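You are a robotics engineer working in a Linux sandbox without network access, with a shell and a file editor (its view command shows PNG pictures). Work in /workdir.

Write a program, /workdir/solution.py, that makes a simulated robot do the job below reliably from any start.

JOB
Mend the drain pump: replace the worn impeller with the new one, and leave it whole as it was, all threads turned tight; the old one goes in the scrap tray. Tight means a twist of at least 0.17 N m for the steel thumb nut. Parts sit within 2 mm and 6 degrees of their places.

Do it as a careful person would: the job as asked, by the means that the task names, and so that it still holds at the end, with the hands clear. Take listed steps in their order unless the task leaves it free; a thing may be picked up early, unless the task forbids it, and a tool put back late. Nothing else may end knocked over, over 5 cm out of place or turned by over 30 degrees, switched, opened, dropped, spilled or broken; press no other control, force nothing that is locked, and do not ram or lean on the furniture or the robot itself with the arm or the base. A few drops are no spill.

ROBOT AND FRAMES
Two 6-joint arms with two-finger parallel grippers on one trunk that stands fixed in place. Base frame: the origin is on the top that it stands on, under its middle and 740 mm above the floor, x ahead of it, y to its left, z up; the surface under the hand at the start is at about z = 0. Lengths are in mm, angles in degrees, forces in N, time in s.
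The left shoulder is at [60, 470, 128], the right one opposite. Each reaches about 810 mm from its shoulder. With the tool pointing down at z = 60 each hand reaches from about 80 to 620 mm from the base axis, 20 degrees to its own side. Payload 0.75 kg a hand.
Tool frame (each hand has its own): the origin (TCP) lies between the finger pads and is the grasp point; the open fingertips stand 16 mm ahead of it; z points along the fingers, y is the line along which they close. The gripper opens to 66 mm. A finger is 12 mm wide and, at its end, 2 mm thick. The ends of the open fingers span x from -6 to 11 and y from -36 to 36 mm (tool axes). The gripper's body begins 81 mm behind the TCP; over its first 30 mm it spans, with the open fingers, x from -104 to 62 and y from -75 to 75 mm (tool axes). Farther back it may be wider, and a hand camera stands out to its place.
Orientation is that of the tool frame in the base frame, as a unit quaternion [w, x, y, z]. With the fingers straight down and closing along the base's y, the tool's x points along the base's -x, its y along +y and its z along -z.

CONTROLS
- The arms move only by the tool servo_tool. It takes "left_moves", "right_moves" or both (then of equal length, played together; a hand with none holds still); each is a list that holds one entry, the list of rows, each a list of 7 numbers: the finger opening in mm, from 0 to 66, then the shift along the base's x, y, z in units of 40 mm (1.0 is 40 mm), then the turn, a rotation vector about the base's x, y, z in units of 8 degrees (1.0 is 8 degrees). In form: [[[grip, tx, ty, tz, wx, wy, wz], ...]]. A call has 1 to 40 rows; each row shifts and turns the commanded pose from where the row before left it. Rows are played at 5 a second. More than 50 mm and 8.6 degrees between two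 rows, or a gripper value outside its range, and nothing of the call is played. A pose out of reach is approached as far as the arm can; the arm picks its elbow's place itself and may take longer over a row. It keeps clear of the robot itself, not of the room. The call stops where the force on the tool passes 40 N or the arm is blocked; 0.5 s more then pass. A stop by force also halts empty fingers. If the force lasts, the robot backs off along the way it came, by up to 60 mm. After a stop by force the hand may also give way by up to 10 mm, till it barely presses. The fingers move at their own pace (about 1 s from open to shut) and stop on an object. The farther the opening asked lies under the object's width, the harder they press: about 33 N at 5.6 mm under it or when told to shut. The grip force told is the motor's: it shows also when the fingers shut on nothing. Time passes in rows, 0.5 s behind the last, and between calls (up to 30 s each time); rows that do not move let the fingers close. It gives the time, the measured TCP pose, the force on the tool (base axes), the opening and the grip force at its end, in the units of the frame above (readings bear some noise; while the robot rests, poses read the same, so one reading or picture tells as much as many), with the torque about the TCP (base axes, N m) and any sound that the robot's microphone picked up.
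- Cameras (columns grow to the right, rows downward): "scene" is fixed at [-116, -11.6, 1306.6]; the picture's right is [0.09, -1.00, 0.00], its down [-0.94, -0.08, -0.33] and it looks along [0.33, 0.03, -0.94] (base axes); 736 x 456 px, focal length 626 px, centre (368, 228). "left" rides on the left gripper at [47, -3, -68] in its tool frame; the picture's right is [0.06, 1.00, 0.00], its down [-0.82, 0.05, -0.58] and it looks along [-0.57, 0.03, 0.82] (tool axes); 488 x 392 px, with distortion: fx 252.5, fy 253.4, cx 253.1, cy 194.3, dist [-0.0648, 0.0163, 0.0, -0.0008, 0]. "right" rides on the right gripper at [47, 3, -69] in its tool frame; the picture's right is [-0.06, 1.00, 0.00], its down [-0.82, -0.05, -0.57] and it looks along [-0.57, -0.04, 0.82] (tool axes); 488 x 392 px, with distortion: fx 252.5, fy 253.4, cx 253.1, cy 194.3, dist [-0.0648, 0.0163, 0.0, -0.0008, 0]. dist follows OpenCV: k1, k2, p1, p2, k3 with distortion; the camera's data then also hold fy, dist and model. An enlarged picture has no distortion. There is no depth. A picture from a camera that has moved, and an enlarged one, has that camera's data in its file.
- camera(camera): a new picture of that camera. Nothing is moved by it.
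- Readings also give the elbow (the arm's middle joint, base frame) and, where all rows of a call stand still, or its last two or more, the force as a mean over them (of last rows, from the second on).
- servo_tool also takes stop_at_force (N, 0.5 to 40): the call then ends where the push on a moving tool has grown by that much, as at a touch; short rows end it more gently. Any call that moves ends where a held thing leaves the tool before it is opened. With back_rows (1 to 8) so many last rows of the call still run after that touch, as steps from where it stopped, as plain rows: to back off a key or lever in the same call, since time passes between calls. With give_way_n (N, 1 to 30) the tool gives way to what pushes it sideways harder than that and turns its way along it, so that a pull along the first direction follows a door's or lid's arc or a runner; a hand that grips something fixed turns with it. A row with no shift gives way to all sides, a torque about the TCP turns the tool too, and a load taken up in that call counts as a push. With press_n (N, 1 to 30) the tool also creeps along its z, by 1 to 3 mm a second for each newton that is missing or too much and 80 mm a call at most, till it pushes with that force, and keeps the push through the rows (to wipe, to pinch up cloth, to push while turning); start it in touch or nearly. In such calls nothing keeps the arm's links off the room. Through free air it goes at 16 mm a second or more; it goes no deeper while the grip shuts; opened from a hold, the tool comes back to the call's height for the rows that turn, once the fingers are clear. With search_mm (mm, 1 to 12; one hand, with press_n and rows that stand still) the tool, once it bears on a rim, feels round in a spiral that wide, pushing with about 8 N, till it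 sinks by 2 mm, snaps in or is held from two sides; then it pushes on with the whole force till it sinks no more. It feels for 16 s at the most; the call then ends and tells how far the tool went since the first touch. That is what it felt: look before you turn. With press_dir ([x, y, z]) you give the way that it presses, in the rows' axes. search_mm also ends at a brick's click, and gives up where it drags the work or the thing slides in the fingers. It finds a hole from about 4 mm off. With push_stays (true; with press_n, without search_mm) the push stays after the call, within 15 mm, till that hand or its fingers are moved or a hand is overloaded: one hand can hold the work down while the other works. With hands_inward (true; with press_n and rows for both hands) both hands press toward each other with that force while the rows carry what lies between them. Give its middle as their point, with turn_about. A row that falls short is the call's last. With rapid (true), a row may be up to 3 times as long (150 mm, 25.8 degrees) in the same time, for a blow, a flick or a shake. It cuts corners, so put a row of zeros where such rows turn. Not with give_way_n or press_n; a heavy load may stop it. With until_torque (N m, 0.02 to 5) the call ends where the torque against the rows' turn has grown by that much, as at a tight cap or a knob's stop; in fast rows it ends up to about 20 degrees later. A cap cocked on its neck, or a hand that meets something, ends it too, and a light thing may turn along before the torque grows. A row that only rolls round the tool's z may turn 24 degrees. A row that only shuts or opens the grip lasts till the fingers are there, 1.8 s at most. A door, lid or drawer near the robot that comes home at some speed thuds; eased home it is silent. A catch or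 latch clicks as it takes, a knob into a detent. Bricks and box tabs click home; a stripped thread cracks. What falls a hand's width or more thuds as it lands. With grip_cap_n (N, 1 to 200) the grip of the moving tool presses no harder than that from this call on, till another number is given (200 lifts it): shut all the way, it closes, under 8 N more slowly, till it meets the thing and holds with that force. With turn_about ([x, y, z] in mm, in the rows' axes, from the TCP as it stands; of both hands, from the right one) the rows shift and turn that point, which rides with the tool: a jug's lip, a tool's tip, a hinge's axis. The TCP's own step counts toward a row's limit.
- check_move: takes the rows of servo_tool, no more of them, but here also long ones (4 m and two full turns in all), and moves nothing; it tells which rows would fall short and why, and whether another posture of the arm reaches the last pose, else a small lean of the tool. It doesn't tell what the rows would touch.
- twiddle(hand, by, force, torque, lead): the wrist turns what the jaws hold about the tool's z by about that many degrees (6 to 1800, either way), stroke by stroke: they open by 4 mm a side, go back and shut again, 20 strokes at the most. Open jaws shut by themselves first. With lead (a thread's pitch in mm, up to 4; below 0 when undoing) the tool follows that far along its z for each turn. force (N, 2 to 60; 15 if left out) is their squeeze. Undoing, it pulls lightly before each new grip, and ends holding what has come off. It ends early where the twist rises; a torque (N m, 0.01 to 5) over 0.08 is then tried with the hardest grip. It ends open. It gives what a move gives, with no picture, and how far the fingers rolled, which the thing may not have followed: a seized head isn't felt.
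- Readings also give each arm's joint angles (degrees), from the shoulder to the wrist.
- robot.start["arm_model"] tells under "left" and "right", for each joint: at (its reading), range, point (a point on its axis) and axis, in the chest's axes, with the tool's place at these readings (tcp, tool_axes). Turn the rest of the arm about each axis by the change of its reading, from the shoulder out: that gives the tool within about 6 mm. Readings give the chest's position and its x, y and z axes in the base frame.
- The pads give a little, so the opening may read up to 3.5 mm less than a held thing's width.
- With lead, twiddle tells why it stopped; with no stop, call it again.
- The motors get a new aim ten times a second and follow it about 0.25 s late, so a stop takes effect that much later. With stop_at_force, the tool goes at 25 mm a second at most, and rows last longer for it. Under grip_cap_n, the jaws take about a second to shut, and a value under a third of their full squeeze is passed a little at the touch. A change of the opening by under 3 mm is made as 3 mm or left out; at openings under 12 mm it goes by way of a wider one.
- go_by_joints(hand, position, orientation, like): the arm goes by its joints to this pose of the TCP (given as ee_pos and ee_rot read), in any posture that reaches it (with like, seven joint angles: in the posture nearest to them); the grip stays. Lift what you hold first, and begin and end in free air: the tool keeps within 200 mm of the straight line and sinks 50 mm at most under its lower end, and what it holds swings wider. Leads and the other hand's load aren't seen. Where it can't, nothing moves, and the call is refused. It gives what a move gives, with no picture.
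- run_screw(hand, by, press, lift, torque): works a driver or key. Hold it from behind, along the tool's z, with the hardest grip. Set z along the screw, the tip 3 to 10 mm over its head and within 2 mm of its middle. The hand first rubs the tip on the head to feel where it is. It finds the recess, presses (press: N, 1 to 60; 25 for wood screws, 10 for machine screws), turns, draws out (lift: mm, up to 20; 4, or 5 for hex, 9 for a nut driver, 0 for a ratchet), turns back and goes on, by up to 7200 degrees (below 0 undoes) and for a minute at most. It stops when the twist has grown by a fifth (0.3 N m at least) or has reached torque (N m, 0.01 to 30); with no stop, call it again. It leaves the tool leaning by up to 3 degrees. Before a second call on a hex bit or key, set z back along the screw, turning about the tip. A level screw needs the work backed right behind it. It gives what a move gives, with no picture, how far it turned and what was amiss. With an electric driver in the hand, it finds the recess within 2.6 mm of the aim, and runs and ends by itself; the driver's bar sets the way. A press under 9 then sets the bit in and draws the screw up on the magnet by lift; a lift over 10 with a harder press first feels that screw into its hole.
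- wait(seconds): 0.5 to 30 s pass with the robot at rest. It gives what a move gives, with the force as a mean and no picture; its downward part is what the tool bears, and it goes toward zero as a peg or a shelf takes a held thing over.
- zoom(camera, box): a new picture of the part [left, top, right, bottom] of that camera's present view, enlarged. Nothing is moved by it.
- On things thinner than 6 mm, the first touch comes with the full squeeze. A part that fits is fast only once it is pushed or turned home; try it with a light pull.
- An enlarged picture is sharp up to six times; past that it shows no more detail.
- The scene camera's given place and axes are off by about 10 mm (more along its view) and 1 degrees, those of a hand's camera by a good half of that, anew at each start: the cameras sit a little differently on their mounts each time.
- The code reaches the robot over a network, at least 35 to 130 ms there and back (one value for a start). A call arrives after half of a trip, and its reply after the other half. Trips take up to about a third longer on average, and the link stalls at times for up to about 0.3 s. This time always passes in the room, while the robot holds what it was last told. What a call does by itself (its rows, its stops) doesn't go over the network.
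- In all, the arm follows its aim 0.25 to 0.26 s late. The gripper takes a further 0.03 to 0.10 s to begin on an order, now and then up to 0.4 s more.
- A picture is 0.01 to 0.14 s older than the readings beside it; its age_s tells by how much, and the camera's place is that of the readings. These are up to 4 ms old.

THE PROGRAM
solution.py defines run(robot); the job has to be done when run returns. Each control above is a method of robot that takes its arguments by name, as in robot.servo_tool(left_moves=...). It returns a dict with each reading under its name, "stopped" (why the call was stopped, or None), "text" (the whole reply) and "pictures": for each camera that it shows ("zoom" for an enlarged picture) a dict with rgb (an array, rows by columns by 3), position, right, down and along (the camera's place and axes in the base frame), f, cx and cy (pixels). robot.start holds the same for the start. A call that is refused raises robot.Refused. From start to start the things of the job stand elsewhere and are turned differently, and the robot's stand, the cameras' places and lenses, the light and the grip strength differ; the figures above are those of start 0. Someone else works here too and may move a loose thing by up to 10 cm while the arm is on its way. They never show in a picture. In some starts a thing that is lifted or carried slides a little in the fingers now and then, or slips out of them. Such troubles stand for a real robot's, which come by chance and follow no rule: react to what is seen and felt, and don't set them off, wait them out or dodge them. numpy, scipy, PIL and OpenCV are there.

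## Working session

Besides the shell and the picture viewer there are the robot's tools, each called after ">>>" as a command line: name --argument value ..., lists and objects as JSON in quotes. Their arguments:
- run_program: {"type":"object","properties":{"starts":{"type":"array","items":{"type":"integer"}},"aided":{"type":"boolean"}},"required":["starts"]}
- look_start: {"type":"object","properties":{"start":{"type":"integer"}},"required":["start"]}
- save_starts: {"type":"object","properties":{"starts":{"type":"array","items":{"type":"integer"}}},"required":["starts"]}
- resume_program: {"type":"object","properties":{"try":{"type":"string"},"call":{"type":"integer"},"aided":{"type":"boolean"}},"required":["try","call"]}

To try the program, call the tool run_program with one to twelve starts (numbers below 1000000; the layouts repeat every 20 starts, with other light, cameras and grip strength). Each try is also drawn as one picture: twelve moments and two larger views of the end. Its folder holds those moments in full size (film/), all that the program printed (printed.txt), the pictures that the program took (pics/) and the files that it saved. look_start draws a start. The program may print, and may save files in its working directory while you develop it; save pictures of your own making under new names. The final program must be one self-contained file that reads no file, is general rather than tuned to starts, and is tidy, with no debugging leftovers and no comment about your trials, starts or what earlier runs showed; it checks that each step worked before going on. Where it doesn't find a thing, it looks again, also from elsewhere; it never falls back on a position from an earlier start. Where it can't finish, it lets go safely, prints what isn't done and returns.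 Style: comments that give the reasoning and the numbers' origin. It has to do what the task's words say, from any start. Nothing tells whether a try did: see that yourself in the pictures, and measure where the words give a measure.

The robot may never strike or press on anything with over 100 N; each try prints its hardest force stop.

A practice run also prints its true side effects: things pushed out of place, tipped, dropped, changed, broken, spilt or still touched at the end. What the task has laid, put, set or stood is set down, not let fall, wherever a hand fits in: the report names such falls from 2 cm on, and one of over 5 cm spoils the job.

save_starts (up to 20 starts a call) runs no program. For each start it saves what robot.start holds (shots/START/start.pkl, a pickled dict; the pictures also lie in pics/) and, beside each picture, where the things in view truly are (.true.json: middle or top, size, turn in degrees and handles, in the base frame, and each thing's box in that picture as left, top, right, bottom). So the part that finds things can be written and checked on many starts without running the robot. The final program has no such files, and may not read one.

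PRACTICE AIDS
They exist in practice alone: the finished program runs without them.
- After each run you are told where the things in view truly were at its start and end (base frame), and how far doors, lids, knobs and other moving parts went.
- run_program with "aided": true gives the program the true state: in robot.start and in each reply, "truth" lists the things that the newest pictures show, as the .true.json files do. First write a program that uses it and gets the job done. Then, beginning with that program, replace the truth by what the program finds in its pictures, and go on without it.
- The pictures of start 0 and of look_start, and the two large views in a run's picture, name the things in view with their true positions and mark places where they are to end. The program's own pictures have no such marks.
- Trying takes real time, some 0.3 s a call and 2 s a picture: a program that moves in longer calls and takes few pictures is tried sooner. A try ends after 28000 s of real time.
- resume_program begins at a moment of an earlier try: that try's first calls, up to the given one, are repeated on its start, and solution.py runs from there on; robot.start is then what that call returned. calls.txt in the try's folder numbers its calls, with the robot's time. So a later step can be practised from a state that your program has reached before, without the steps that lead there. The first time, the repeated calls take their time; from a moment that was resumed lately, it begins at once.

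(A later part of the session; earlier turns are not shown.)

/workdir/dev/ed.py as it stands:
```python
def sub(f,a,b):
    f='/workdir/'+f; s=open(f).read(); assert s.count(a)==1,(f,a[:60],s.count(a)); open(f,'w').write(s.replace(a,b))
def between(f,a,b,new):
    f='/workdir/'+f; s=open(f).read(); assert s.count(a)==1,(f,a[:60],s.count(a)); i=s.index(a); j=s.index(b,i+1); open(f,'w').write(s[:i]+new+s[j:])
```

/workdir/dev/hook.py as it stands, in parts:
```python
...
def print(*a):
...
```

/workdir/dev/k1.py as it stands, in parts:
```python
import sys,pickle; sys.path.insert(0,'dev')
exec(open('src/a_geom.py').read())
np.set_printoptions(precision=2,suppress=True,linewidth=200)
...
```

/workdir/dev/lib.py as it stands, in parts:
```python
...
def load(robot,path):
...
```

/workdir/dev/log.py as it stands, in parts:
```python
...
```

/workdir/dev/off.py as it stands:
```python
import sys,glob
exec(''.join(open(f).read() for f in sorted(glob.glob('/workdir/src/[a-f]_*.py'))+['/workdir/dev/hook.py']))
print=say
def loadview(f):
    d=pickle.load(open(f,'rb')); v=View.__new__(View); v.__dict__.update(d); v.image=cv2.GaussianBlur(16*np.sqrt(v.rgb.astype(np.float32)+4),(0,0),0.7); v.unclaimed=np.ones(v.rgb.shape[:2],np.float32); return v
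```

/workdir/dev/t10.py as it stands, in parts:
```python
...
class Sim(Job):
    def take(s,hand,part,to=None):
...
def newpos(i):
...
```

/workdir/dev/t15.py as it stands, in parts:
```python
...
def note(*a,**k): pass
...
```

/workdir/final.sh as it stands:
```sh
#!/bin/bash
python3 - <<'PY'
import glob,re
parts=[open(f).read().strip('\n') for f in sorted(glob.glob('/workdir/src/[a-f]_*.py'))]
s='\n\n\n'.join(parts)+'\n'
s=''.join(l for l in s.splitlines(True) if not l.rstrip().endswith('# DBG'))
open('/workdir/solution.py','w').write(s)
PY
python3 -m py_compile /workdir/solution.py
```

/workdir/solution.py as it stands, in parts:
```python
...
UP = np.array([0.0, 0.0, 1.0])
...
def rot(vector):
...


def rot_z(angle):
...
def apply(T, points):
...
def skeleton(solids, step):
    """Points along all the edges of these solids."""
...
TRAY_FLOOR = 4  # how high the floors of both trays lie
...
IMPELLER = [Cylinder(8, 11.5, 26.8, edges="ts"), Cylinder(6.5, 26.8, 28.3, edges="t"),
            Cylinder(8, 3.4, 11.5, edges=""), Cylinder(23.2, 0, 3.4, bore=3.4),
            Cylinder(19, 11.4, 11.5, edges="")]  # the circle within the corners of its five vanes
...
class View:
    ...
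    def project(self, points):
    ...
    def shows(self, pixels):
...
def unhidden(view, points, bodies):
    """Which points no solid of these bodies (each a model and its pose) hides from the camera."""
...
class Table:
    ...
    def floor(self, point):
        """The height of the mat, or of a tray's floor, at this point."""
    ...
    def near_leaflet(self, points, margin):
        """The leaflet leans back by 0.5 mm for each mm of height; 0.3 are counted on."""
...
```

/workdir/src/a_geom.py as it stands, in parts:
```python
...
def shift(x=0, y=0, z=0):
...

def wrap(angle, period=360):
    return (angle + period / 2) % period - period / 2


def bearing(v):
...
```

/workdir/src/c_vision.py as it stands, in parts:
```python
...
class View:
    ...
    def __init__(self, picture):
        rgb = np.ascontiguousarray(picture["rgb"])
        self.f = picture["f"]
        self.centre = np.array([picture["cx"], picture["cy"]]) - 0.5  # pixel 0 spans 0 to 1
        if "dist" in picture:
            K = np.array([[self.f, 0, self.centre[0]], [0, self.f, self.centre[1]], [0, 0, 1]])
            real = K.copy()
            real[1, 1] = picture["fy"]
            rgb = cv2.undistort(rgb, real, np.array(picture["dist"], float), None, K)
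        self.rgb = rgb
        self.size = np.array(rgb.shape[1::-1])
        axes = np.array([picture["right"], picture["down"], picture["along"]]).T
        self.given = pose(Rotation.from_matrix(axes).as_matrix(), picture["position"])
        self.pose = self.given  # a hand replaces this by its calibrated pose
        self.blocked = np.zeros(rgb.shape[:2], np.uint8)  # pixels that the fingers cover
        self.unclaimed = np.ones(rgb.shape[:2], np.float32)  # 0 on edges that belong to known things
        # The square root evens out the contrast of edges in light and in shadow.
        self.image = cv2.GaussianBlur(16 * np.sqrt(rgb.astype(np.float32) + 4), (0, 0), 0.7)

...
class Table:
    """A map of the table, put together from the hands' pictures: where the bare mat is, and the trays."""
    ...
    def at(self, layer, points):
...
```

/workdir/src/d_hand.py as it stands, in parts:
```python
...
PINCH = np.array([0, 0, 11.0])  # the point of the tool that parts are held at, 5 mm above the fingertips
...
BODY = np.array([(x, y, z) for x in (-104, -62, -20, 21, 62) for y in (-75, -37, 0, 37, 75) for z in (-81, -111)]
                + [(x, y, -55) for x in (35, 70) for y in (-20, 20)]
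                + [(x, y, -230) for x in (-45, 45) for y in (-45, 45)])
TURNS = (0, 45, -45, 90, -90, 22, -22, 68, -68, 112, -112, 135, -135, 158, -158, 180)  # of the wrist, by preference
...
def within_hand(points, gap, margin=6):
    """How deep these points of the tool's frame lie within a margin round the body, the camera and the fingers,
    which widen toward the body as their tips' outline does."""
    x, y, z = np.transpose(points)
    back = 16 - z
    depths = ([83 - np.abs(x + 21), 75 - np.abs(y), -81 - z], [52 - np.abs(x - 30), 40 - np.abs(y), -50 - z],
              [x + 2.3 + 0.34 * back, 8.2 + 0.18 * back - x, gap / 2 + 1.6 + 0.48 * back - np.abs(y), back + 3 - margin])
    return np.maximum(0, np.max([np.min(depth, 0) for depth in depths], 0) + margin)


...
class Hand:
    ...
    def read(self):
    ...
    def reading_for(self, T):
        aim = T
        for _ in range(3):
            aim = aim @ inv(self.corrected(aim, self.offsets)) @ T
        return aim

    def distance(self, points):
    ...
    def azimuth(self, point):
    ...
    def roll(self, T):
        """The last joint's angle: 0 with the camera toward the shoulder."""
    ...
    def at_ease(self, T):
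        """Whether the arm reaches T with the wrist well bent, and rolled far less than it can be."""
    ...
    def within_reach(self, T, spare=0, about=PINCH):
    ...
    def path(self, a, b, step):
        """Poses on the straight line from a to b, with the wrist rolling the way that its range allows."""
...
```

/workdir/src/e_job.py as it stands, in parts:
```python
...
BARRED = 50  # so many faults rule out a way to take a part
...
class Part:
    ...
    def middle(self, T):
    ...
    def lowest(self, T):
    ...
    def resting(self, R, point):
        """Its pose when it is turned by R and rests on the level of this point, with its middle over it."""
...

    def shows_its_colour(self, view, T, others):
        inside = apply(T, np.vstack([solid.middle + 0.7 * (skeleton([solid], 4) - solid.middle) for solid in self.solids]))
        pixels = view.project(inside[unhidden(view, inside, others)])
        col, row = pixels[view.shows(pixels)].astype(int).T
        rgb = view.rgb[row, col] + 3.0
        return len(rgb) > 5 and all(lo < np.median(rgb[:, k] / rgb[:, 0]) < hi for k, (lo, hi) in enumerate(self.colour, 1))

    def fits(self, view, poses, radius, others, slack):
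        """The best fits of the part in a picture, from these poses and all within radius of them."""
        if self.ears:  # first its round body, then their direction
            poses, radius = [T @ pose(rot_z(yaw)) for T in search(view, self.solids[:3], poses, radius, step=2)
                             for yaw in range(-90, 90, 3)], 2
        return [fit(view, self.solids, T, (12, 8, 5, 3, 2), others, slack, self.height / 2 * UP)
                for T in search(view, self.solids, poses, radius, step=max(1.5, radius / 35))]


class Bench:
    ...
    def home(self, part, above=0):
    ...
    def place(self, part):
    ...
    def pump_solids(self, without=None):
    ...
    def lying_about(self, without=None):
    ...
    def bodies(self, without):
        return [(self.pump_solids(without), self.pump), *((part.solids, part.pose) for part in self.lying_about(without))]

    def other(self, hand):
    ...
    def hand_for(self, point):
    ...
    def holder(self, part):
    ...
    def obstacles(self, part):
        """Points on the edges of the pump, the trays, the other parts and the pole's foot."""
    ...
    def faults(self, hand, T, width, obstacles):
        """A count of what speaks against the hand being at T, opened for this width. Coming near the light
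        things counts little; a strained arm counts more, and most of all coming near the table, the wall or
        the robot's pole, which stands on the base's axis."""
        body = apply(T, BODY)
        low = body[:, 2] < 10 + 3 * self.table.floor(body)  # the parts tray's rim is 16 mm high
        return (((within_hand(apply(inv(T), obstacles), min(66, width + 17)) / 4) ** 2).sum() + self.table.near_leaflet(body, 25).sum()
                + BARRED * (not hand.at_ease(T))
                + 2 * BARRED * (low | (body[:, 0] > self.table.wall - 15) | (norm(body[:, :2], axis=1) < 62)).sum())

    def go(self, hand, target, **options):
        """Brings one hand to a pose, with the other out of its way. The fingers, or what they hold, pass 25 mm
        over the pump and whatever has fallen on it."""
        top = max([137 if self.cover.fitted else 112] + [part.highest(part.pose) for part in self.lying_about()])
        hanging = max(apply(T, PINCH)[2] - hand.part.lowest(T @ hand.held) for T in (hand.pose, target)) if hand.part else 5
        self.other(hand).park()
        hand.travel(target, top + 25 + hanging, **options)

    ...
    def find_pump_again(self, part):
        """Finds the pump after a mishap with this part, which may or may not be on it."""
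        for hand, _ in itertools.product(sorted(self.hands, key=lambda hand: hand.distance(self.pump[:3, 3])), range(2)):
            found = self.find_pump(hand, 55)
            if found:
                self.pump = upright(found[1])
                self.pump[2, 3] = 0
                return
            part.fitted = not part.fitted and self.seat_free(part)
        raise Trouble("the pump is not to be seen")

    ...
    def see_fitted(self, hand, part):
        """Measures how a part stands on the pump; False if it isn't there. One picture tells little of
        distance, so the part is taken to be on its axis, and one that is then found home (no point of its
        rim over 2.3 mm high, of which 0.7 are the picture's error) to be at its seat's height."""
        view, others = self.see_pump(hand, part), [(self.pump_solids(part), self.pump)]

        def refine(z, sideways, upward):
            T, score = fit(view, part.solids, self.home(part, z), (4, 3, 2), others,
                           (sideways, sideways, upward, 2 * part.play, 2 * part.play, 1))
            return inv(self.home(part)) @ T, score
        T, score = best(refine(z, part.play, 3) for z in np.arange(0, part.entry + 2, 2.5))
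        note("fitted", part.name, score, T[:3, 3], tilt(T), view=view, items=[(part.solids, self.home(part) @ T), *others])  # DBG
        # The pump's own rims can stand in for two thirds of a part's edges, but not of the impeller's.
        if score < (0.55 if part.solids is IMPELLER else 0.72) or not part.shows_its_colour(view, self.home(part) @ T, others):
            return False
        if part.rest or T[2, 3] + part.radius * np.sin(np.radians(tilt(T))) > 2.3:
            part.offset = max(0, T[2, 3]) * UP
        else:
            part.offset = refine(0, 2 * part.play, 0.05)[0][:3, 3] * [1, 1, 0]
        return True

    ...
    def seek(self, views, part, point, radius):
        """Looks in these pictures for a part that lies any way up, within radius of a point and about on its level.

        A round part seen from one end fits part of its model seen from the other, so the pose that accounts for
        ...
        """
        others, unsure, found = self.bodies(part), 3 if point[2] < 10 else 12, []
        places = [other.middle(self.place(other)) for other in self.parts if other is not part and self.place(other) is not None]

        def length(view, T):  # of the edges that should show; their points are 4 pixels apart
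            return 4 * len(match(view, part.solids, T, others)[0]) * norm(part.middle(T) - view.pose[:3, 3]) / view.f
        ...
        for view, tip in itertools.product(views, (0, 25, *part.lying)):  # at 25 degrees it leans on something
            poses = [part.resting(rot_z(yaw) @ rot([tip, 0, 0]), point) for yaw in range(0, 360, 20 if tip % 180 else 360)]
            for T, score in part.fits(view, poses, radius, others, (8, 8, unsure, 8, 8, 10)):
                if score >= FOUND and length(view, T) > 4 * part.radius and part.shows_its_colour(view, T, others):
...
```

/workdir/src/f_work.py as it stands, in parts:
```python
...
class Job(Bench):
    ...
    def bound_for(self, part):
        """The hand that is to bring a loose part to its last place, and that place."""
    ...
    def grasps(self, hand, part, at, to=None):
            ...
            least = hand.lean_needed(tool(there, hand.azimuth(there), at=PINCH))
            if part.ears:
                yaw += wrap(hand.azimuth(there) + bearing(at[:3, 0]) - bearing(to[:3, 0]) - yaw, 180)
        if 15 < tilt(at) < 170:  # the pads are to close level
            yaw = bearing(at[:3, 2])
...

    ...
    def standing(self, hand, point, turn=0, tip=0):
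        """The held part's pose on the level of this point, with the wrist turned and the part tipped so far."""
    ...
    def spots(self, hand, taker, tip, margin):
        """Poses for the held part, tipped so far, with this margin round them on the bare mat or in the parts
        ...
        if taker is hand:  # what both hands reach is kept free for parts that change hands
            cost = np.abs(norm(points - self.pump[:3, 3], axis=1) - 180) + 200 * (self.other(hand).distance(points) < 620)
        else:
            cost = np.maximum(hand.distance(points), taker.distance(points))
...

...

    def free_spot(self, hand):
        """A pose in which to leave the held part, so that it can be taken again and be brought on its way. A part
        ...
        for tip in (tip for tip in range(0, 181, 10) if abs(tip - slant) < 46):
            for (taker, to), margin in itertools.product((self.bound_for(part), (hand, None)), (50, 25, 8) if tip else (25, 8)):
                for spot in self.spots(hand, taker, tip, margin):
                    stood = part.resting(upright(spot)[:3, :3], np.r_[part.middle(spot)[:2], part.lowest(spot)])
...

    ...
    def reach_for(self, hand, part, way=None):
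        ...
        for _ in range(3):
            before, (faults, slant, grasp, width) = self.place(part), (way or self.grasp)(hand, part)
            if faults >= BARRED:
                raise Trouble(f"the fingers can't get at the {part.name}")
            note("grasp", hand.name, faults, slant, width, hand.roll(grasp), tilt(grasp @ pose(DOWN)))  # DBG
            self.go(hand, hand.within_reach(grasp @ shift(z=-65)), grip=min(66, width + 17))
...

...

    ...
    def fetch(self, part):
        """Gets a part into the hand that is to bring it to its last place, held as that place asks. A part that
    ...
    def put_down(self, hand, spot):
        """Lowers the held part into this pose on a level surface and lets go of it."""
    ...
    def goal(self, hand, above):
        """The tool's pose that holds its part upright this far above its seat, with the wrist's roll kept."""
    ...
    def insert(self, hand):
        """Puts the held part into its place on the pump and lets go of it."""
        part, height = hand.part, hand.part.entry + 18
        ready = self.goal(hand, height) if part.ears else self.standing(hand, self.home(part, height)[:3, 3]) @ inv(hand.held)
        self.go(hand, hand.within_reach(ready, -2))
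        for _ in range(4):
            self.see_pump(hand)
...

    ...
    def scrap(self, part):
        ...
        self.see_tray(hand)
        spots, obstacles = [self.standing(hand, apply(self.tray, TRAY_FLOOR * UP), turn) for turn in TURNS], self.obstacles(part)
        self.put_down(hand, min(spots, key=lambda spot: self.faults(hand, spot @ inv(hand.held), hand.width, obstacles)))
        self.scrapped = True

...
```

```bash
cd /workdir && python3 - <<'EOF'
import sys; sys.path.insert(0,'dev')
from ed import *
sub('src/d_hand.py','''              [x + 2.3 + 0.34 * back, 8.2 + 0.18 * back - x, gap / 2 + 1.6 + 0.48 * back - np.abs(y), back + 3 - margin])''',
'''              [x + 2.3 + 0.34 * back, 8.2 + 0.18 * back - x, gap / 2 + 1.6 + 0.48 * back - np.abs(y),
               back + 3 - margin])''')
between('src/e_job.py','    def shows_its_colour(','    def fits(','''    def shows_its_colour(self, view, T, others):
        inside = apply(T, np.vstack([0.3 * solid.middle + 0.7 * skeleton([solid], 4) for solid in self.solids]))
        pixels = view.project(inside[unhidden(view, inside, others)])
        col, row = pixels[view.shows(pixels)].astype(int).T
        rgb = view.rgb[row, col] + 3.0
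        return len(rgb) > 5 and all(lo < np.median(rgb[:, k] / rgb[:, 0]) < hi
                                    for k, (lo, hi) in enumerate(self.colour, 1))

''')
sub('src/e_job.py','''        return [(self.pump_solids(without), self.pump), *((part.solids, part.pose) for part in self.lying_about(without))]''',
'''        loose = [(part.solids, part.pose) for part in self.lying_about(without)]
        return [(self.pump_solids(without), self.pump), *loose]''')
between('src/e_job.py','''        body = apply(T, BODY)
        low =''','    def go(self','''        body, depths = apply(T, BODY), within_hand(apply(inv(T), obstacles), min(66, width + 17))
        low = body[:, 2] < 10 + 3 * self.table.floor(body)  # the parts tray's rim is 16 mm high
        hard = low | (body[:, 0] > self.table.wall - 15) | (norm(body[:, :2], axis=1) < 62)
        return (((depths / 4) ** 2).sum() + self.table.near_leaflet(body, 25).sum()
                + BARRED * (not hand.at_ease(T)) + 2 * BARRED * hard.sum())

''')
sub('src/e_job.py','''        hanging = max(apply(T, PINCH)[2] - hand.part.lowest(T @ hand.held) for T in (hand.pose, target)) if hand.part else 5
''','''        hanging = 5
        if hand.part:
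            hanging = max(apply(T, PINCH)[2] - hand.part.lowest(T @ hand.held) for T in (hand.pose, target))
''')
sub('src/e_job.py','''        for hand, _ in itertools.product(sorted(self.hands, key=lambda hand: hand.distance(self.pump[:3, 3])), range(2)):
''','''        near = self.hand_for(self.pump[:3, 3])
        for hand in (near, near, self.other(near), self.other(near)):
''')
sub('src/e_job.py','''        if score < (0.55 if part.solids is IMPELLER else 0.72) or not part.shows_its_colour(view, self.home(part) @ T, others):
''','''        enough = 0.55 if part.solids is IMPELLER else 0.72
        if score < enough or not part.shows_its_colour(view, self.home(part) @ T, others):
''')
sub('src/e_job.py','''        places = [other.middle(self.place(other)) for other in self.parts if other is not part and self.place(other) is not None]
''','''        places = [other.middle(self.place(other)) for other in self.parts
                  if other is not part and self.place(other) is not None]
''')
sub('src/e_job.py','''            poses = [part.resting(rot_z(yaw) @ rot([tip, 0, 0]), point) for yaw in range(0, 360, 20 if tip % 180 else 360)]
''','''            yaws = range(0, 360, 20) if tip % 180 else [0]
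            poses = [part.resting(rot_z(yaw) @ rot([tip, 0, 0]), point) for yaw in yaws]
''')
sub('src/f_work.py','''            cost = np.abs(norm(points - self.pump[:3, 3], axis=1) - 180) + 200 * (self.other(hand).distance(points) < 620)
''','''            shared = self.other(hand).distance(points) < 620
            cost = np.abs(norm(points - self.pump[:3, 3], axis=1) - 180) + 200 * shared
''')
sub('src/f_work.py','''            for (taker, to), margin in itertools.product((self.bound_for(part), (hand, None)), (50, 25, 8) if tip else (25, 8)):
''','''            margins = (50, 25, 8) if tip else (25, 8)
            for (taker, to), margin in itertools.product((self.bound_for(part), (hand, None)), margins):
''')
sub('src/f_work.py','''        ready = self.goal(hand, height) if part.ears else self.standing(hand, self.home(part, height)[:3, 3]) @ inv(hand.held)
        self.go(hand, hand.within_reach(ready, -2))
''','''        straight = self.standing(hand, self.home(part, height)[:3, 3]) @ inv(hand.held)
        self.go(hand, hand.within_reach(self.goal(hand, height) if part.ears else straight, -2))
''')
between('src/f_work.py','        spots, obstacles = [self.standing','        self.scrapped = True','''        spots = [self.standing(hand, apply(self.tray, TRAY_FLOOR * UP), turn) for turn in TURNS]
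        faults = [self.faults(hand, spot @ inv(hand.held), hand.width, self.obstacles(part)) for spot in spots]
        self.put_down(hand, spots[np.argmin(faults)])
''')
sub('src/f_work.py','before, (faults, slant, grasp, width) =','before, (faults, _, grasp, width) =')
sub('src/f_work.py','note("grasp", hand.name, faults, slant, width,','note("grasp", hand.name, faults, _, width,')
sub('src/f_work.py','''        for _ in range(3):
            before, (faults, _''','''        for _ in range(3):
            before, (faults, _''')
EOF
./final.sh; awk 'length>120{print FILENAME":"FNR": "$0}' solution.py; grep -n "    def __init__(self, picture)" -A22 solution.py | grep -n "read\|gap"; grep -n "start\b\|starts\|trial\|earlier\|run " solution.py | cut -c1-140
```

```text
363:    start, to_camera = T, inv(view.pose)
382:            drift = np.r_[centre - apply(start, pivot), rotvec(T[:3, :3] @ start[:3, :3].T)]
571:        arm = robot.start["arm_model"][name]
573:        self.shoulder = joints[1] + robot.start["chest position"]
581:        first = View(robot.start["pictures"][name])
741:            like = (self.robot.start if astray else self.state)[f"{self.name}_joint angles"]
1047:        state = dict(robot.start)
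1670:        straight pull would lift the pump, so it is twisted off. The pump starts to tip at 8 N: a part that
1672:        part, start = hand.part, hand.aim[2, 3]
1683:                hand.nudge((start - hand.aim[2, 3]) * UP, rows=8)
```

```bash
cd /workdir && python3 - <<'EOF'
import sys; sys.path.insert(0,'dev')
from ed import *
sub('src/f_work.py','''            if part.ears:
                yaw += wrap(hand.azimuth(there) + bearing(at[:3, 0]) - bearing(to[:3, 0]) - yaw, 180)
''','''            if part.ears:  # each ear is to go back on its own stud
                yaw = hand.azimuth(there) + bearing(at[:3, 0]) - bearing(to[:3, 0])
''')
sub('src/c_vision.py','''        self.blocked = np.zeros(rgb.shape[:2], np.uint8)''','''        self.read = self.gap = None  # and notes its readings
        self.blocked = np.zeros(rgb.shape[:2], np.uint8)''')
sub('src/a_geom.py','''def wrap(angle, period=360):
    return (angle + period / 2) % period - period / 2''','''def wrap(angle):
    return (angle + 180) % 360 - 180''')
EOF
grep -n "wrap(" src/*.py dev/hook.py dev/log.py | cut -c1-120; head -30 dev/t10.py | cut -c1-200
```

```text
src/a_geom.py:61:def wrap(angle):
src/d_hand.py:219:        yaws = [self.azimuth(T[:3, 3]) + wrap(bearing(-(rot(-lean) @ T[:3, 0])) - self.azimuth(T[:3, 3
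dev/hook.py:21:                if norm(o[:3]-x[:3])>4 or abs(o[4]-x[4])>2 or abs(wrap(o[3]-x[3]))>4: print(s.n,'TRUTH',t
exec(open('/workdir/dev/off.py').read())
note=lambda *a,**k:0
class Sim(Job):
    def take(s,hand,part,to=None):
        f,sl,T,w=s.grasp(hand,part,to); hand.part,hand.held,hand.width=part,inv(T)@s.place(part),w; hand.T=T
        s.log.append('%s%s%s%s'%(hand.name[0].upper(),part.name[:2],'/%d'%sl if sl else '','!%d'%f if f else '')); part.fitted,part.pose=False,None
    def put_down(s,hand,spot):
        p=hand.part; t=tilt(spot); rest=0; ax=unit(swing(UP,spot[:3,2]))
        p.pose=p.resting(rot(ax*(rest-t))@spot[:3,:3],np.r_[p.middle(spot)[:2],p.lowest(spot)]); hand.part=None; s.spots_.append((p,p.pose))
        if t>1: s.log.append('t%d'%round(t))
    def place(s,part):
        h=s.holder(part); return h.T@h.held if h else Job.place(s,part)
def setup(run):
    i=int(run.split('start')[1])
    class R: start=pickle.load(open('/workdir/shots/%d/start.pkl'%(i%20),'rb'))
    job=Sim(R()); job.log=[]; job.spots_=[]; d=pickle.load(open(run+'/ck_0.pkl','rb')); job.pump=d['job']['pump']
    vs=[loadview(f) for f in sorted(glob.glob(run+'/v/*_tray*.pkl'))[:4]]; P=(job.pump_solids(),job.pump); job.table=Table(vs,P)
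    job.tray=best(find_tray(v,(320,-250),250,[P]) for v in vs)[0]
    for part in job.parts:
        seat=job.home(part)[:3,3]; wish={job.worn:job.right,job.new:job.left}.get(part,job.hand_for(job.pump[:3,3])); part.hand=wish if wish.distance(seat)<545 else job.hand_for(seat)
    job.new.pose=shift(*newpos(i),4)
    return i,job
def newpos(i):
    import json
    for f in glob.glob('/workdir/shots/%d/pics/*.true.json'%(i%20)):
        d=json.load(open(f)); d=d if isinstance(d,list) else d.get('things',d)
        for t in d:
            if t['name']=='new impeller' and 'centre' in t: return t['centre'][:2]
    return 330,300
def play(job):
```

```bash
cd /workdir && sed -n 30,60p dev/t10.py | cut -c1-260
```

```text
def play(job):
    for p in (*job.nuts,job.cover,job.strainer): job.take(p.hand,p); job.put_down(p.hand,job.free_spot(p.hand))
    job.fetch(job.worn); h=job.right; job.worn.pose=job.tray@shift(z=4); h.part=None; job.log.append('|')
    for p in (job.new,job.strainer,job.cover,*job.nuts): job.fetch(p); p.hand.part=None; p.fitted=True
sys.path.insert(0,'/workdir/dev')
RUNS={int(r.split('start')[1].split('/')[0]):os.path.dirname(r) for r in sorted(glob.glob('/workdir/runs/03[0-4]*/ck_0.pkl')) if glob.glob(os.path.dirname(r)+'/v/*_tray*.pkl')}
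if __name__=='__main__':
    ims=[]
    for i in map(int,sys.argv[1:]) if sys.argv[1:] else sorted(RUNS):
        i,job=setup(RUNS[i]); t=time.time()
        try: play(job)
        except Trouble as e: job.log.append(str(e))
        print(i,'%.0fs'%(time.time()-t),' '.join(job.log))
        for p,T in job.spots_: p.pose=T
        map_picture(job,'/tmp/m'); im=cv2.imread('/tmp/m.png'); cv2.putText(im,str(i),(5,310),0,.8,(255,255,255),2); ims.append(cv2.resize(im,None,fx=.6,fy=.6,interpolation=cv2.INTER_AREA))
    ims+=[0*ims[0]]*(-len(ims)%4); cv2.imwrite('/workdir/m1.png',np.vstack([np.hstack(ims[k:k+4]) for k in range(0,len(ims),4)]))
```

```bash
cd /workdir && cat > dev/t17.py <<'EOF'
src=open('/workdir/dev/t10.py').read(); exec(src[:src.index('def setup')]); exec(src[src.index('def newpos'):src.index('def play')])
from multiprocessing import Pool
RUNS={int(r.split('start')[1].split('/')[0])%20:os.path.dirname(r) for r in sorted(glob.glob('/workdir/runs/03[78]*/ck_0.pkl')+glob.glob('/workdir/runs/04[024]*/ck_0.pkl'))}
def one(i):
    class R: start=pickle.load(open('/workdir/shots/%d/start.pkl'%i,'rb'))
    job=Sim(R()); job.log=[]; job.spots_=[]; d=pickle.load(open(RUNS[i]+'/ck_0.pkl','rb')); job.pump,job.tray=d['job']['pump'],d['job']['tray']
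    job.table=Table.__new__(Table); job.table.__dict__.update(d['table'])
    for p,x in zip(job.parts,d['parts']): p.hand=getattr(job,x['hand'])
    job.new.pose=shift(*newpos(i),4); t=time.time()
    try:
        for p in (*job.nuts,job.cover,job.strainer): job.take(p.hand,p); job.put_down(p.hand,job.free_spot(p.hand))
        job.fetch(job.worn); job.worn.pose=job.tray@shift(z=4); job.holder(job.worn).part=None; job.log.append('|')
        for p in (job.new,job.strainer,job.cover,*job.nuts):
            job.fetch(p)
            if p is job.cover: job.log.append('(roll %.0f)'%p.hand.roll(job.home(p)@inv(p.hand.held)))
            p.hand.part=None; p.fitted=True
    except Trouble as e: job.log.append(str(e))
    P=np.array([T[:3,3] for _,T in job.spots_])
    return '%d %.0fs %s  pole %.0f shoulder %.0f'%(i,time.time()-t,' '.join(job.log),norm(P[:,:2],axis=1).min(),min(h.distance(P).min() for h in job.hands))
with Pool(4) as pool: print('\n'.join(pool.map(one,sorted(RUNS))))
EOF
python3 dev/t17.py
```

```text
0 2s Lth Rth Rco Rst Rwo | Lne Rne Rst Rco (roll 0) Lth Rth  pole 208 shoulder 358
1 2s Rth Rth Rco Rst Rwo | Lne Rne/7 Rst Rco (roll -0) Rth Rth  pole 181 shoulder 316
2 1s Lth Rth Lco Lst Lwo Rwo | Lne Lst Lco (roll -0) Lth Rth  pole 208 shoulder 372
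3 1s Lth Lth Lco Lst Lwo Rwo | Lne Lst Lco (roll 0) Lth Lth  pole 208 shoulder 326
4 2s Rth Rth Rco Rst Rwo | Lne Rne Rst Rco (roll 0) Rth Rth  pole 198 shoulder 331
5 1s Lth Rth Rco Rst Rwo | Lne Rne Rst Rco (roll -0) Lth Rth  pole 192 shoulder 346
6 2s Lth Lth Lco Lst Lwo Rwo | Lne Lst Lco (roll 0) Lth Lth  pole 213 shoulder 294
7 2s Rth Rth Rco Rst Rwo | Lne Rne Rst Rco (roll -0) Rth Rth  pole 208 shoulder 269
8 2s Lth Lth Lco Lst Rwo | Lne Lst Lco (roll -0) Lth Lth  pole 249 shoulder 316
9 1s Lth Lth Lco Lst Lwo Rwo | Lne Lst Lco (roll 0) Lth Lth  pole 193 shoulder 300
10 4s Rth Rth Rco Rst Rwo | Lne Rne/7 Rst Rco (roll 0) Rth Rth  pole 193 shoulder 305
11 1s Lth Lth Lco Lst Lwo Rwo | Lne Lst Lco (roll -0) Lth Lth  pole 208 shoulder 331
12 2s Lth Lth Lco Lst Lwo Rwo | Lne Lst Lco (roll 0) Lth Lth  pole 193 shoulder 297
13 3s Rth Rth Rco Rst Rwo | Lne Rne Rst Rco (roll -0) Rth Rth  pole 161 shoulder 340
14 2s Lth Lth Lco Lst Rwo | Lne Lst Lco (roll -0) Lth Lth  pole 227 shoulder 297
15 2s Lth Rth Rco Rst Rwo | Lne Rne Rst Rco (roll 0) Lth Rth  pole 208 shoulder 382
16 1s Lth Rth Lco Lst Lwo Rwo | Lne Lst Lco (roll 0) Lth Rth  pole 209 shoulder 358
17 1s Lth Rth Lco Lst Lwo Rwo | Lne Lst Lco (roll -0) Lth Rth  pole 208 shoulder 316
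18 1s Lth Lth Lco Lst Lwo Rwo | Lne Lst Lco (roll -0) Lth Lth  pole 208 shoulder 300
19 1s Lth Lth Lco Lst Lwo Rwo | Lne Lst Lco (roll 0) Lth Lth  pole 198 shoulder 341
```

```bash
cd /workdir && ./final.sh && cp -r src old/src12 && cp solution.py old/final1.py && md5sum solution.py
```

```text
4b7e069ef9bd5fcf0d3e4d4e591f5d85  solution.py
```

>>> run_program --starts '[200,201,202,203,204,205,206,207,208,209]'

```text
start 200: the program ran to its end; ended at 891 s after 649 calls; force stops 0; side effects: none; picture: runs/046_start200/film.png
truly, at the start (base frame, mm): pump motor middle [369.0, -5.0, 56.0], turned -48.0 degrees; new impeller middle [316.0, 343.0, 18.0], turned -96.0 degrees; lint strainer middle [366.0, -7.0, 95.0], turned -48.0 degrees; pump cover middle [366.0, -7.0, 113.0], turned -48.0 degrees; steel thumb nut middle [326.0, 38.0, 103.0], turned -48.0 degrees; steel thumb nut middle [406.0, -52.0, 103.0], turned -48.0 degrees; scrap tray top [316.0, -223.0, 4.0], turned -90.0 degrees; scrap tray middle [316.0, -223.0, 18.0], turned -90.0 degrees; pump leaflet middle [587.0, 19.0, 133.0], turned -90.0 degrees; pump parts tray middle [313.0, 404.0, 8.0], turned -96.0 degrees
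truly, at the end (base frame, mm): pump motor middle [364.0, -19.0, 56.0], turned -57.0 degrees; new impeller middle [361.0, -20.0, 82.0], turned -166.0 degrees; lint strainer middle [361.0, -20.0, 95.0], turned -52.0 degrees; pump cover middle [360.0, -20.0, 113.0], turned -57.0 degrees; steel thumb nut middle [328.0, 30.0, 103.0], turned 90.0 degrees; steel thumb nut middle [394.0, -71.0, 103.0], turned -12.0 degrees; worn impeller middle [311.0, -221.0, 18.0], turned -58.0 degrees; scrap tray top [316.0, -223.0, 4.0], turned -90.0 degrees; pump parts tray middle [313.0, 404.0, 8.0], turned -96.0 degrees; scrap tray middle [316.0, -223.0, 18.0], turned -90.0 degrees
A thumb nut is tightened to 0.31 N m.
A thumb nut is tightened to 0.31 N m.
The pump is mended.

start 201: the program ran to its end; ended at 955 s after 699 calls; force stops 0; side effects: none; picture: runs/046_start201/film.png
truly, at the start (base frame, mm): pump motor middle [185.0, -84.0, 56.0], turned -98.0 degrees; new impeller middle [310.0, 265.0, 18.0], turned -90.0 degrees; pump cover middle [182.0, -84.0, 113.0], turned -98.0 degrees; steel thumb nut middle [190.0, -25.0, 103.0], turned -98.0 degrees; steel thumb nut middle [174.0, -143.0, 103.0], turned -98.0 degrees; scrap tray top [298.0, -265.0, 4.0], turned -94.0 degrees; pump parts tray middle [300.0, 325.0, 8.0], turned -90.0 degrees; scrap tray middle [298.0, -265.0, 18.0], turned -94.0 degrees; pump leaflet middle [530.0, -114.0, 133.0], turned -84.0 degrees
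truly, at the end (base frame, mm): pump motor middle [187.0, -92.0, 56.0], turned -100.0 degrees; new impeller middle [183.0, -92.0, 82.0], turned -122.0 degrees; pump cover middle [183.0, -92.0, 113.0], turned -100.0 degrees; steel thumb nut middle [194.0, -32.0, 103.0], turned 91.0 degrees; steel thumb nut middle [173.0, -151.0, 103.0], turned -35.0 degrees; worn impeller middle [297.0, -265.0, 18.0], turned -130.0 degrees; scrap tray top [298.0, -265.0, 4.0], turned -94.0 degrees; pump parts tray middle [300.0, 325.0, 8.0], turned -90.0 degrees; scrap tray middle [298.0, -265.0, 18.0], turned -94.0 degrees; pump leaflet middle [530.0, -114.0, 133.0], turned -84.0 degrees
A thumb nut is tightened to 0.34 N m.
A thumb nut is tightened to 0.29 N m.
The pump is mended.

start 202: the program ran to its end; ended at 915 s after 694 calls; force stops 0; side effects: none; picture: runs/046_start202/film.png
truly, at the start (base frame, mm): pump motor middle [370.0, 9.0, 56.0], turned -125.0 degrees; new impeller middle [357.0, 299.0, 18.0], turned -83.0 degrees; lint strainer middle [367.0, 11.0, 95.0], turned -125.0 degrees; pump cover middle [367.0, 11.0, 113.0], turned -125.0 degrees; steel thumb nut middle [402.0, 60.0, 103.0], turned -125.0 degrees; steel thumb nut middle [333.0, -38.0, 103.0], turned -125.0 degrees; scrap tray top [418.0, -198.0, 4.0], turned -92.0 degrees; scrap tray middle [418.0, -198.0, 18.0], turned -92.0 degrees; pump leaflet middle [605.0, 37.0, 133.0], turned -91.0 degrees; pump parts tray middle [339.0, 358.0, 8.0], turned -83.0 degrees
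truly, at the end (base frame, mm): pump motor middle [366.0, 15.0, 56.0], turned -121.0 degrees; lint strainer middle [363.0, 17.0, 95.0], turned -166.0 degrees; pump cover middle [362.0, 16.0, 113.0], turned -121.0 degrees; steel thumb nut middle [393.0, 68.0, 103.0], turned -51.0 degrees; steel thumb nut middle [332.0, -35.0, 103.0], turned -29.0 degrees; worn impeller middle [414.0, -204.0, 18.0], turned -135.0 degrees; scrap tray top [418.0, -198.0, 4.0], turned -92.0 degrees; pump parts tray middle [339.0, 358.0, 8.0], turned -83.0 degrees; scrap tray middle [418.0, -198.0, 18.0], turned -92.0 degrees
Looking again, as the thumb nut is not where it was.
A thumb nut is tightened to 0.29 N m.
A thumb nut is tightened to 0.30 N m.
The pump is mended.

start 203: the program ran to its end; ended at 893 s after 630 calls; force stops 0; side effects: none; picture: runs/046_start203/film.png
truly, at the start (base frame, mm): pump motor middle [328.0, 104.0, 56.0], turned -115.0 degrees; new impeller middle [329.0, 341.0, 18.0], turned -94.0 degrees; lint strainer middle [324.0, 105.0, 95.0], turned -115.0 degrees; pump cover middle [324.0, 105.0, 113.0], turned -115.0 degrees; steel thumb nut middle [350.0, 160.0, 103.0], turned -115.0 degrees; steel thumb nut middle [299.0, 51.0, 103.0], turned -115.0 degrees; scrap tray top [406.0, -217.0, 4.0], turned -109.0 degrees; pump parts tray middle [324.0, 401.0, 8.0], turned -94.0 degrees; scrap tray middle [406.0, -217.0, 18.0], turned -109.0 degrees; pump leaflet middle [606.0, 120.0, 133.0], turned -95.0 degrees
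truly, at the end (base frame, mm): pump motor middle [323.0, 107.0, 56.0], turned -114.0 degrees; new impeller middle [320.0, 108.0, 82.0], turned -132.0 degrees; pump cover middle [319.0, 110.0, 113.0], turned -114.0 degrees; steel thumb nut middle [344.0, 163.0, 103.0], turned -58.0 degrees; worn impeller middle [407.0, -214.0, 18.0], turned -171.0 degrees; scrap tray top [406.0, -217.0, 4.0], turned -109.0 degrees; pump parts tray middle [324.0, 401.0, 8.0], turned -94.0 degrees; scrap tray middle [406.0, -217.0, 18.0], turned -109.0 degrees
A thumb nut is tightened to 0.31 N m.
A thumb nut is tightened to 0.32 N m.
The pump is mended.

start 204: the program ran to its end; ended at 1000 s after 710 calls; force stops 0; side effects: none; picture: runs/046_start204/film.png
truly, at the start (base frame, mm): pump motor middle [338.0, -33.0, 56.0], turned -42.0 degrees; new impeller middle [345.0, 230.0, 18.0], turned -70.0 degrees; lint strainer middle [336.0, -35.0, 95.0], turned -42.0 degrees; pump cover middle [336.0, -35.0, 113.0], turned -42.0 degrees; steel thumb nut middle [291.0, 5.0, 103.0], turned -42.0 degrees; steel thumb nut middle [381.0, -75.0, 103.0], turned -42.0 degrees; scrap tray top [373.0, -282.0, 4.0], turned -75.0 degrees; scrap tray middle [373.0, -282.0, 18.0], turned -75.0 degrees; pump parts tray middle [315.0, 283.0, 8.0], turned -70.0 degrees; pump leaflet middle [612.0, -52.0, 133.0], turned -89.0 degrees
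truly, at the end (base frame, mm): pump motor middle [318.0, -56.0, 56.0], turned -41.0 degrees; new impeller middle [316.0, -59.0, 82.0], turned -110.0 degrees; lint strainer middle [316.0, -59.0, 95.0], turned -41.0 degrees; pump cover middle [315.0, -59.0, 113.0], turned -42.0 degrees; steel thumb nut middle [271.0, -19.0, 103.0], turned 70.0 degrees; steel thumb nut middle [361.0, -99.0, 103.0], turned 69.0 degrees; worn impeller middle [374.0, -284.0, 18.0], turned -70.0 degrees; scrap tray top [373.0, -282.0, 4.0], turned -75.0 degrees; scrap tray middle [373.0, -282.0, 18.0], turned -75.0 degrees; pump parts tray middle [315.0, 283.0, 8.0], turned -70.0 degrees
A thumb nut is tightened to 0.29 N m.
A thumb nut is tightened to 0.32 N m.
The pump is mended.

start 205: the program ran to its end; ended at 914 s after 655 calls; force stops 0; side effects: none; picture: runs/046_start205/film.png
truly, at the start (base frame, mm): pump motor middle [298.0, -28.0, 56.0], turned -102.0 degrees; new impeller middle [322.0, 297.0, 18.0], turned -93.0 degrees; lint strainer middle [295.0, -27.0, 95.0], turned -102.0 degrees; pump cover middle [295.0, -27.0, 113.0], turned -102.0 degrees; steel thumb nut middle [307.0, 32.0, 103.0], turned -102.0 degrees; steel thumb nut middle [283.0, -86.0, 103.0], turned -102.0 degrees; scrap tray top [338.0, -268.0, 4.0], turned -98.0 degrees; scrap tray middle [338.0, -268.0, 18.0], turned -98.0 degrees; pump leaflet middle [594.0, 105.0, 133.0], turned -92.0 degrees; pump parts tray middle [316.0, 357.0, 8.0], turned -93.0 degrees
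truly, at the end (base frame, mm): pump motor middle [298.0, -33.0, 56.0], turned -105.0 degrees; new impeller middle [294.0, -32.0, 82.0], turned 164.0 degrees; pump cover middle [294.0, -33.0, 113.0], turned -106.0 degrees; steel thumb nut middle [310.0, 25.0, 103.0], turned -15.0 degrees; steel thumb nut middle [278.0, -90.0, 103.0], turned -30.0 degrees; worn impeller middle [342.0, -266.0, 18.0], turned -128.0 degrees; scrap tray top [338.0, -268.0, 4.0], turned -98.0 degrees; pump parts tray middle [316.0, 357.0, 8.0], turned -93.0 degrees; scrap tray middle [338.0, -268.0, 18.0], turned -98.0 degrees
A thumb nut is tightened to 0.30 N m.
A thumb nut is tightened to 0.29 N m.
The pump is mended.

start 206: the program ran to its end; ended at 861 s after 645 calls; force stops 0; side effects: none; picture: runs/046_start206/film.png
truly, at the start (base frame, mm): pump motor middle [322.0, 83.0, 56.0], turned -99.0 degrees; new impeller middle [366.0, 278.0, 18.0], turned -88.0 degrees; lint strainer middle [319.0, 84.0, 95.0], turned -99.0 degrees; pump cover middle [319.0, 84.0, 113.0], turned -99.0 degrees; steel thumb nut middle [328.0, 143.0, 103.0], turned -99.0 degrees; steel thumb nut middle [309.0, 25.0, 103.0], turned -99.0 degrees; scrap tray top [321.0, -227.0, 4.0], turned -63.0 degrees; scrap tray middle [321.0, -227.0, 18.0], turned -63.0 degrees; pump leaflet middle [595.0, -46.0, 133.0], turned -96.0 degrees; pump parts tray middle [354.0, 338.0, 8.0], turned -88.0 degrees
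truly, at the end (base frame, mm): pump motor middle [315.0, 82.0, 56.0], turned -105.0 degrees; new impeller middle [312.0, 82.0, 82.0], turned -123.0 degrees; pump cover middle [311.0, 84.0, 113.0], turned -105.0 degrees; steel thumb nut middle [327.0, 141.0, 103.0], turned -13.0 degrees; steel thumb nut middle [297.0, 25.0, 103.0], turned -53.0 degrees; worn impeller middle [322.0, -229.0, 18.0], turned 169.0 degrees; scrap tray top [321.0, -227.0, 4.0], turned -63.0 degrees; pump parts tray middle [354.0, 338.0, 8.0], turned -88.0 degrees; scrap tray middle [321.0, -227.0, 18.0], turned -63.0 degrees
A thumb nut is tightened to 0.30 N m.
A thumb nut is tightened to 0.28 N m.
The pump is mended.

start 207: the program ran to its end; ended at 994 s after 757 calls; force stops 0; side effects: none; picture: runs/046_start207/film.png
truly, at the start (base frame, mm): pump motor middle [379.0, -63.0, 56.0], turned -45.0 degrees; new impeller middle [348.0, 277.0, 18.0], turned -98.0 degrees; lint strainer middle [376.0, -65.0, 95.0], turned -45.0 degrees; pump cover middle [376.0, -65.0, 113.0], turned -45.0 degrees; steel thumb nut middle [334.0, -23.0, 103.0], turned -45.0 degrees; steel thumb nut middle [419.0, -107.0, 103.0], turned -45.0 degrees; scrap tray top [417.0, -267.0, 4.0], turned -100.0 degrees; scrap tray middle [417.0, -267.0, 18.0], turned -100.0 degrees; pump leaflet middle [627.0, 4.0, 133.0], turned -90.0 degrees; pump parts tray middle [346.0, 337.0, 8.0], turned -98.0 degrees
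truly, at the end (base frame, mm): pump motor middle [345.0, -99.0, 56.0], turned -43.0 degrees; lint strainer middle [342.0, -101.0, 95.0], turned -45.0 degrees; pump cover middle [342.0, -101.0, 113.0], turned -43.0 degrees; steel thumb nut middle [299.0, -60.0, 103.0], turned 43.0 degrees; steel thumb nut middle [386.0, -143.0, 103.0], turned -8.0 degrees; worn impeller middle [412.0, -276.0, 18.0], turned -67.0 degrees; scrap tray top [415.0, -276.0, 4.0], turned -95.0 degrees; pump parts tray middle [346.0, 337.0, 8.0], turned -98.0 degrees; scrap tray middle [415.0, -276.0, 18.0], turned -95.0 degrees
Looking again, as the new impeller has left the fingers.
Looking again, as the new impeller is not where it was.
A thumb nut is tightened to 0.28 N m.
A thumb nut is tightened to 0.30 N m.
The pump is mended.

start 208: the program ran to its end; ended at 1109 s after 784 calls; force stops 0; side effects: none; picture: runs/046_start208/film.png
truly, at the start (base frame, mm): pump motor middle [249.0, 21.0, 56.0], turned -123.0 degrees; new impeller middle [339.0, 292.0, 18.0], turned -80.0 degrees; lint strainer middle [246.0, 23.0, 95.0], turned -123.0 degrees; pump cover middle [246.0, 23.0, 113.0], turned -123.0 degrees; steel thumb nut middle [278.0, 73.0, 103.0], turned -123.0 degrees; steel thumb nut middle [214.0, -28.0, 103.0], turned -123.0 degrees; scrap tray top [308.0, -229.0, 4.0], turned -67.0 degrees; scrap tray middle [308.0, -229.0, 18.0], turned -67.0 degrees; pump leaflet middle [540.0, -78.0, 133.0], turned -100.0 degrees; pump parts tray middle [320.0, 349.0, 8.0], turned -80.0 degrees
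truly, at the end (base frame, mm): pump motor middle [244.0, 26.0, 56.0], turned -122.0 degrees; lint strainer middle [241.0, 28.0, 95.0], turned -124.0 degrees; pump cover middle [242.0, 27.0, 113.0], turned 58.0 degrees; steel thumb nut middle [273.0, 79.0, 103.0], turned 7.0 degrees; steel thumb nut middle [210.0, -23.0, 103.0], turned -80.0 degrees; worn impeller middle [307.0, -227.0, 18.0], turned -103.0 degrees; scrap tray top [308.0, -229.0, 4.0], turned -67.0 degrees; pump parts tray middle [317.0, 356.0, 8.0], turned -80.0 degrees; scrap tray middle [308.0, -229.0, 18.0], turned -67.0 degrees
Looking again, as the thumb nut has left the fingers.
Looking again, as the thumb nut is not where it was.
Looking again, as the thumb nut is not where it was.
Looking again, as the fingers miss the thumb nut.
A thumb nut is tightened to 0.33 N m.
A thumb nut is tightened to 0.29 N m.
The pump is mended.

start 209: the program ran to its end; ended at 885 s after 674 calls; force stops 0; side effects: none; picture: runs/046_start209/film.png
truly, at the start (base frame, mm): pump motor middle [312.0, 50.0, 56.0], turned -109.0 degrees; new impeller middle [307.0, 282.0, 18.0], turned -90.0 degrees; lint strainer middle [308.0, 51.0, 95.0], turned -109.0 degrees; pump cover middle [308.0, 51.0, 113.0], turned -109.0 degrees; steel thumb nut middle [328.0, 108.0, 103.0], turned -109.0 degrees; steel thumb nut middle [289.0, -5.0, 103.0], turned -109.0 degrees; scrap tray top [262.0, -210.0, 4.0], turned -99.0 degrees; scrap tray middle [262.0, -210.0, 18.0], turned -99.0 degrees; pump parts tray middle [297.0, 342.0, 8.0], turned -90.0 degrees; pump leaflet middle [558.0, -10.0, 133.0], turned -86.0 degrees
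truly, at the end (base frame, mm): pump motor middle [307.0, 54.0, 56.0], turned -108.0 degrees; new impeller middle [303.0, 55.0, 82.0], turned -116.0 degrees; pump cover middle [303.0, 56.0, 113.0], turned -108.0 degrees; steel thumb nut middle [322.0, 112.0, 103.0], turned -3.0 degrees; steel thumb nut middle [284.0, -2.0, 103.0], turned -17.0 degrees; worn impeller middle [262.0, -211.0, 18.0], turned 173.0 degrees; scrap tray top [262.0, -210.0, 4.0], turned -99.0 degrees; pump parts tray middle [297.0, 342.0, 8.0], turned -90.0 degrees; scrap tray middle [262.0, -210.0, 18.0], turned -99.0 degrees
A thumb nut is tightened to 0.32 N m.
A thumb nut is tightened to 0.29 N m.
The pump is mended.
```

```bash
cd /workdir; ls runs/046_start203/film runs/046_start203/pics | tail -22 | tr '\n' ' '; python3 - <<'EOF'
import cv2,glob,numpy as np
ims=[]
for n in (203,207,208):
    im=cv2.imread('/workdir/runs/046_start%d/film.png'%n); ims.append(im[600:,:640])
    fs=sorted(glob.glob('/workdir/runs/046_start%d/pics/*.png'%n)); print(len(fs))
ims.append(cv2.imread('/workdir/runs/046_start203/film.png')[600:,640:])
cv2.imwrite('/workdir/m1.png',np.vstack([np.hstack(ims[:2]),np.hstack(ims[2:])]))
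EOF
cat > dev/t18.py <<'EOF'
exec(open('/workdir/dev/off.py').read())
rows=[]
for d in sorted(sum((glob.glob('/workdir/runs/'+p) for p in sys.argv[1].split(',')),[])):
    ck=pickle.load(open(d+'/ck_0.pkl','rb')); prev=None; R=[]
    for f in sorted(glob.glob(d+'/v/*_fitted.pkl')):
        v=pickle.load(open(f,'rb')); k=int(os.path.basename(f)[:4])
        if not 33<v['gap']<36.5: prev=None; continue
        Tn,Tp=v['poses'][:2]
        h=min(ck['hands'],key=lambda h:abs(wrap(bearing(-v['read'][:3,0])-bearing(v['read'][:3,3]-h['shoulder']))))
        T=v['pose']@inv(h['mount']); A=rot_z(-bearing(Tn[:3,3]-h['shoulder']))
        cur=(k,A@(apply(T,PINCH)-apply(Tn,11*UP)),Tn[:3,3],norm((Tn[:3,3]-h['shoulder'])[:2]))
        if prev and k-prev[0]<30 and norm((prev[2]-cur[2])[:2])<40 and abs(cur[1][2])<20:
            R.append((h['name']=='left',np.sign(cur[2][2]-prev[2][2]),*(A@(cur[2]-prev[2]))[:2],*prev[1][:2],*cur[1][:2],cur[3]))
        prev=cur
    R=np.array(R); rows.append(R); s=d[-12:]
    for l in (1,0):
        for sg in (1,-1):
            m=(R[:,0]==l)&(R[:,1]==sg)
            if m.sum()>2: s+=' | %s%s n%d move %s'%('RL'[l],'-+'[sg>0],m.sum(),R[m,2:4].mean(0).round(1))
    print(s)
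R=np.vstack(rows); X=np.c_[R[:,4:6],np.ones(len(R))]
print('move ~ prev offset',np.linalg.lstsq(X,R[:,2:4],rcond=None)[0].round(2).tolist(),'mean offset',R[:,6:8].mean(0))
EOF
python3 dev/t18.py '042_start4*,044_start*'
```

```text
593_zoom.json 593_zoom.png 600_zoom.json 600_zoom.png 606_zoom.json 606_zoom.png 617_zoom.json 617_zoom.png 623_zoom.json 623_zoom.png 630_zoom.json 630_zoom.png 636_zoom.json 636_zoom.png 658_zoom.json 658_zoom.png 675_zoom.json 675_zoom.png 679_right.json 679_right.png 680_zoom.json 680_zoom.png 131
151
183
/042_start41 | R+ n13 move [-0.2  0. ] | R- n16 move [-0.4  0.5]
/042_start42 | L+ n6 move [-0.4  0. ] | L- n8 move [-0.4  0.2] | R+ n8 move [-0.  0.] | R- n7 move [-0.  0.]
/042_start43 | L+ n13 move [-0.  0.] | L- n16 move [-0.4 -0.2]
/042_start44 | R+ n14 move [-1.   0.1] | R- n16 move [-1.6  0. ]
/042_start46 | L+ n15 move [-0.1 -0. ] | L- n15 move [ 0.  -0.1]
/042_start47 | R+ n13 move [-0.4  0.3] | R- n17 move [-0.9  0.2]
/042_start49 | L+ n14 move [-0.  -0.1] | L- n16 move [-0.1 -0.2]
044_start115 | L- n8 move [-0.2  0.1] | R+ n6 move [-0.1  0. ] | R- n9 move [-1.5  0.8]
/044_start44 | R+ n14 move [-0.5  0. ] | R- n14 move [-1.  -0.1]
/044_start47 | R+ n13 move [-0.3  0. ] | R- n16 move [-0.2  0.2]
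/044_start55 | L+ n4 move [-0.1  0. ] | L- n8 move [0.6 0.4] | R+ n7 move [-0.1  0. ] | R- n7 move [-1.1 -0.1]
/044_start57 | L+ n7 move [-0.4  0. ] | L- n7 move [-0.2  0.2] | R+ n7 move [ 0.1 -0.3] | R- n8 move [-0.  0.]
/044_start75 | L+ n8 move [-0.3  0.3] | L- n8 move [-0.3  0.2] | R+ n7 move [-0.5  0. ] | R- n8 move [-0.1  0. ]
move ~ prev offset [[0.19, 0.03], [-0.02, 0.0], [-0.46, 0.07]] mean offset [ 0.35 -0.14]
```

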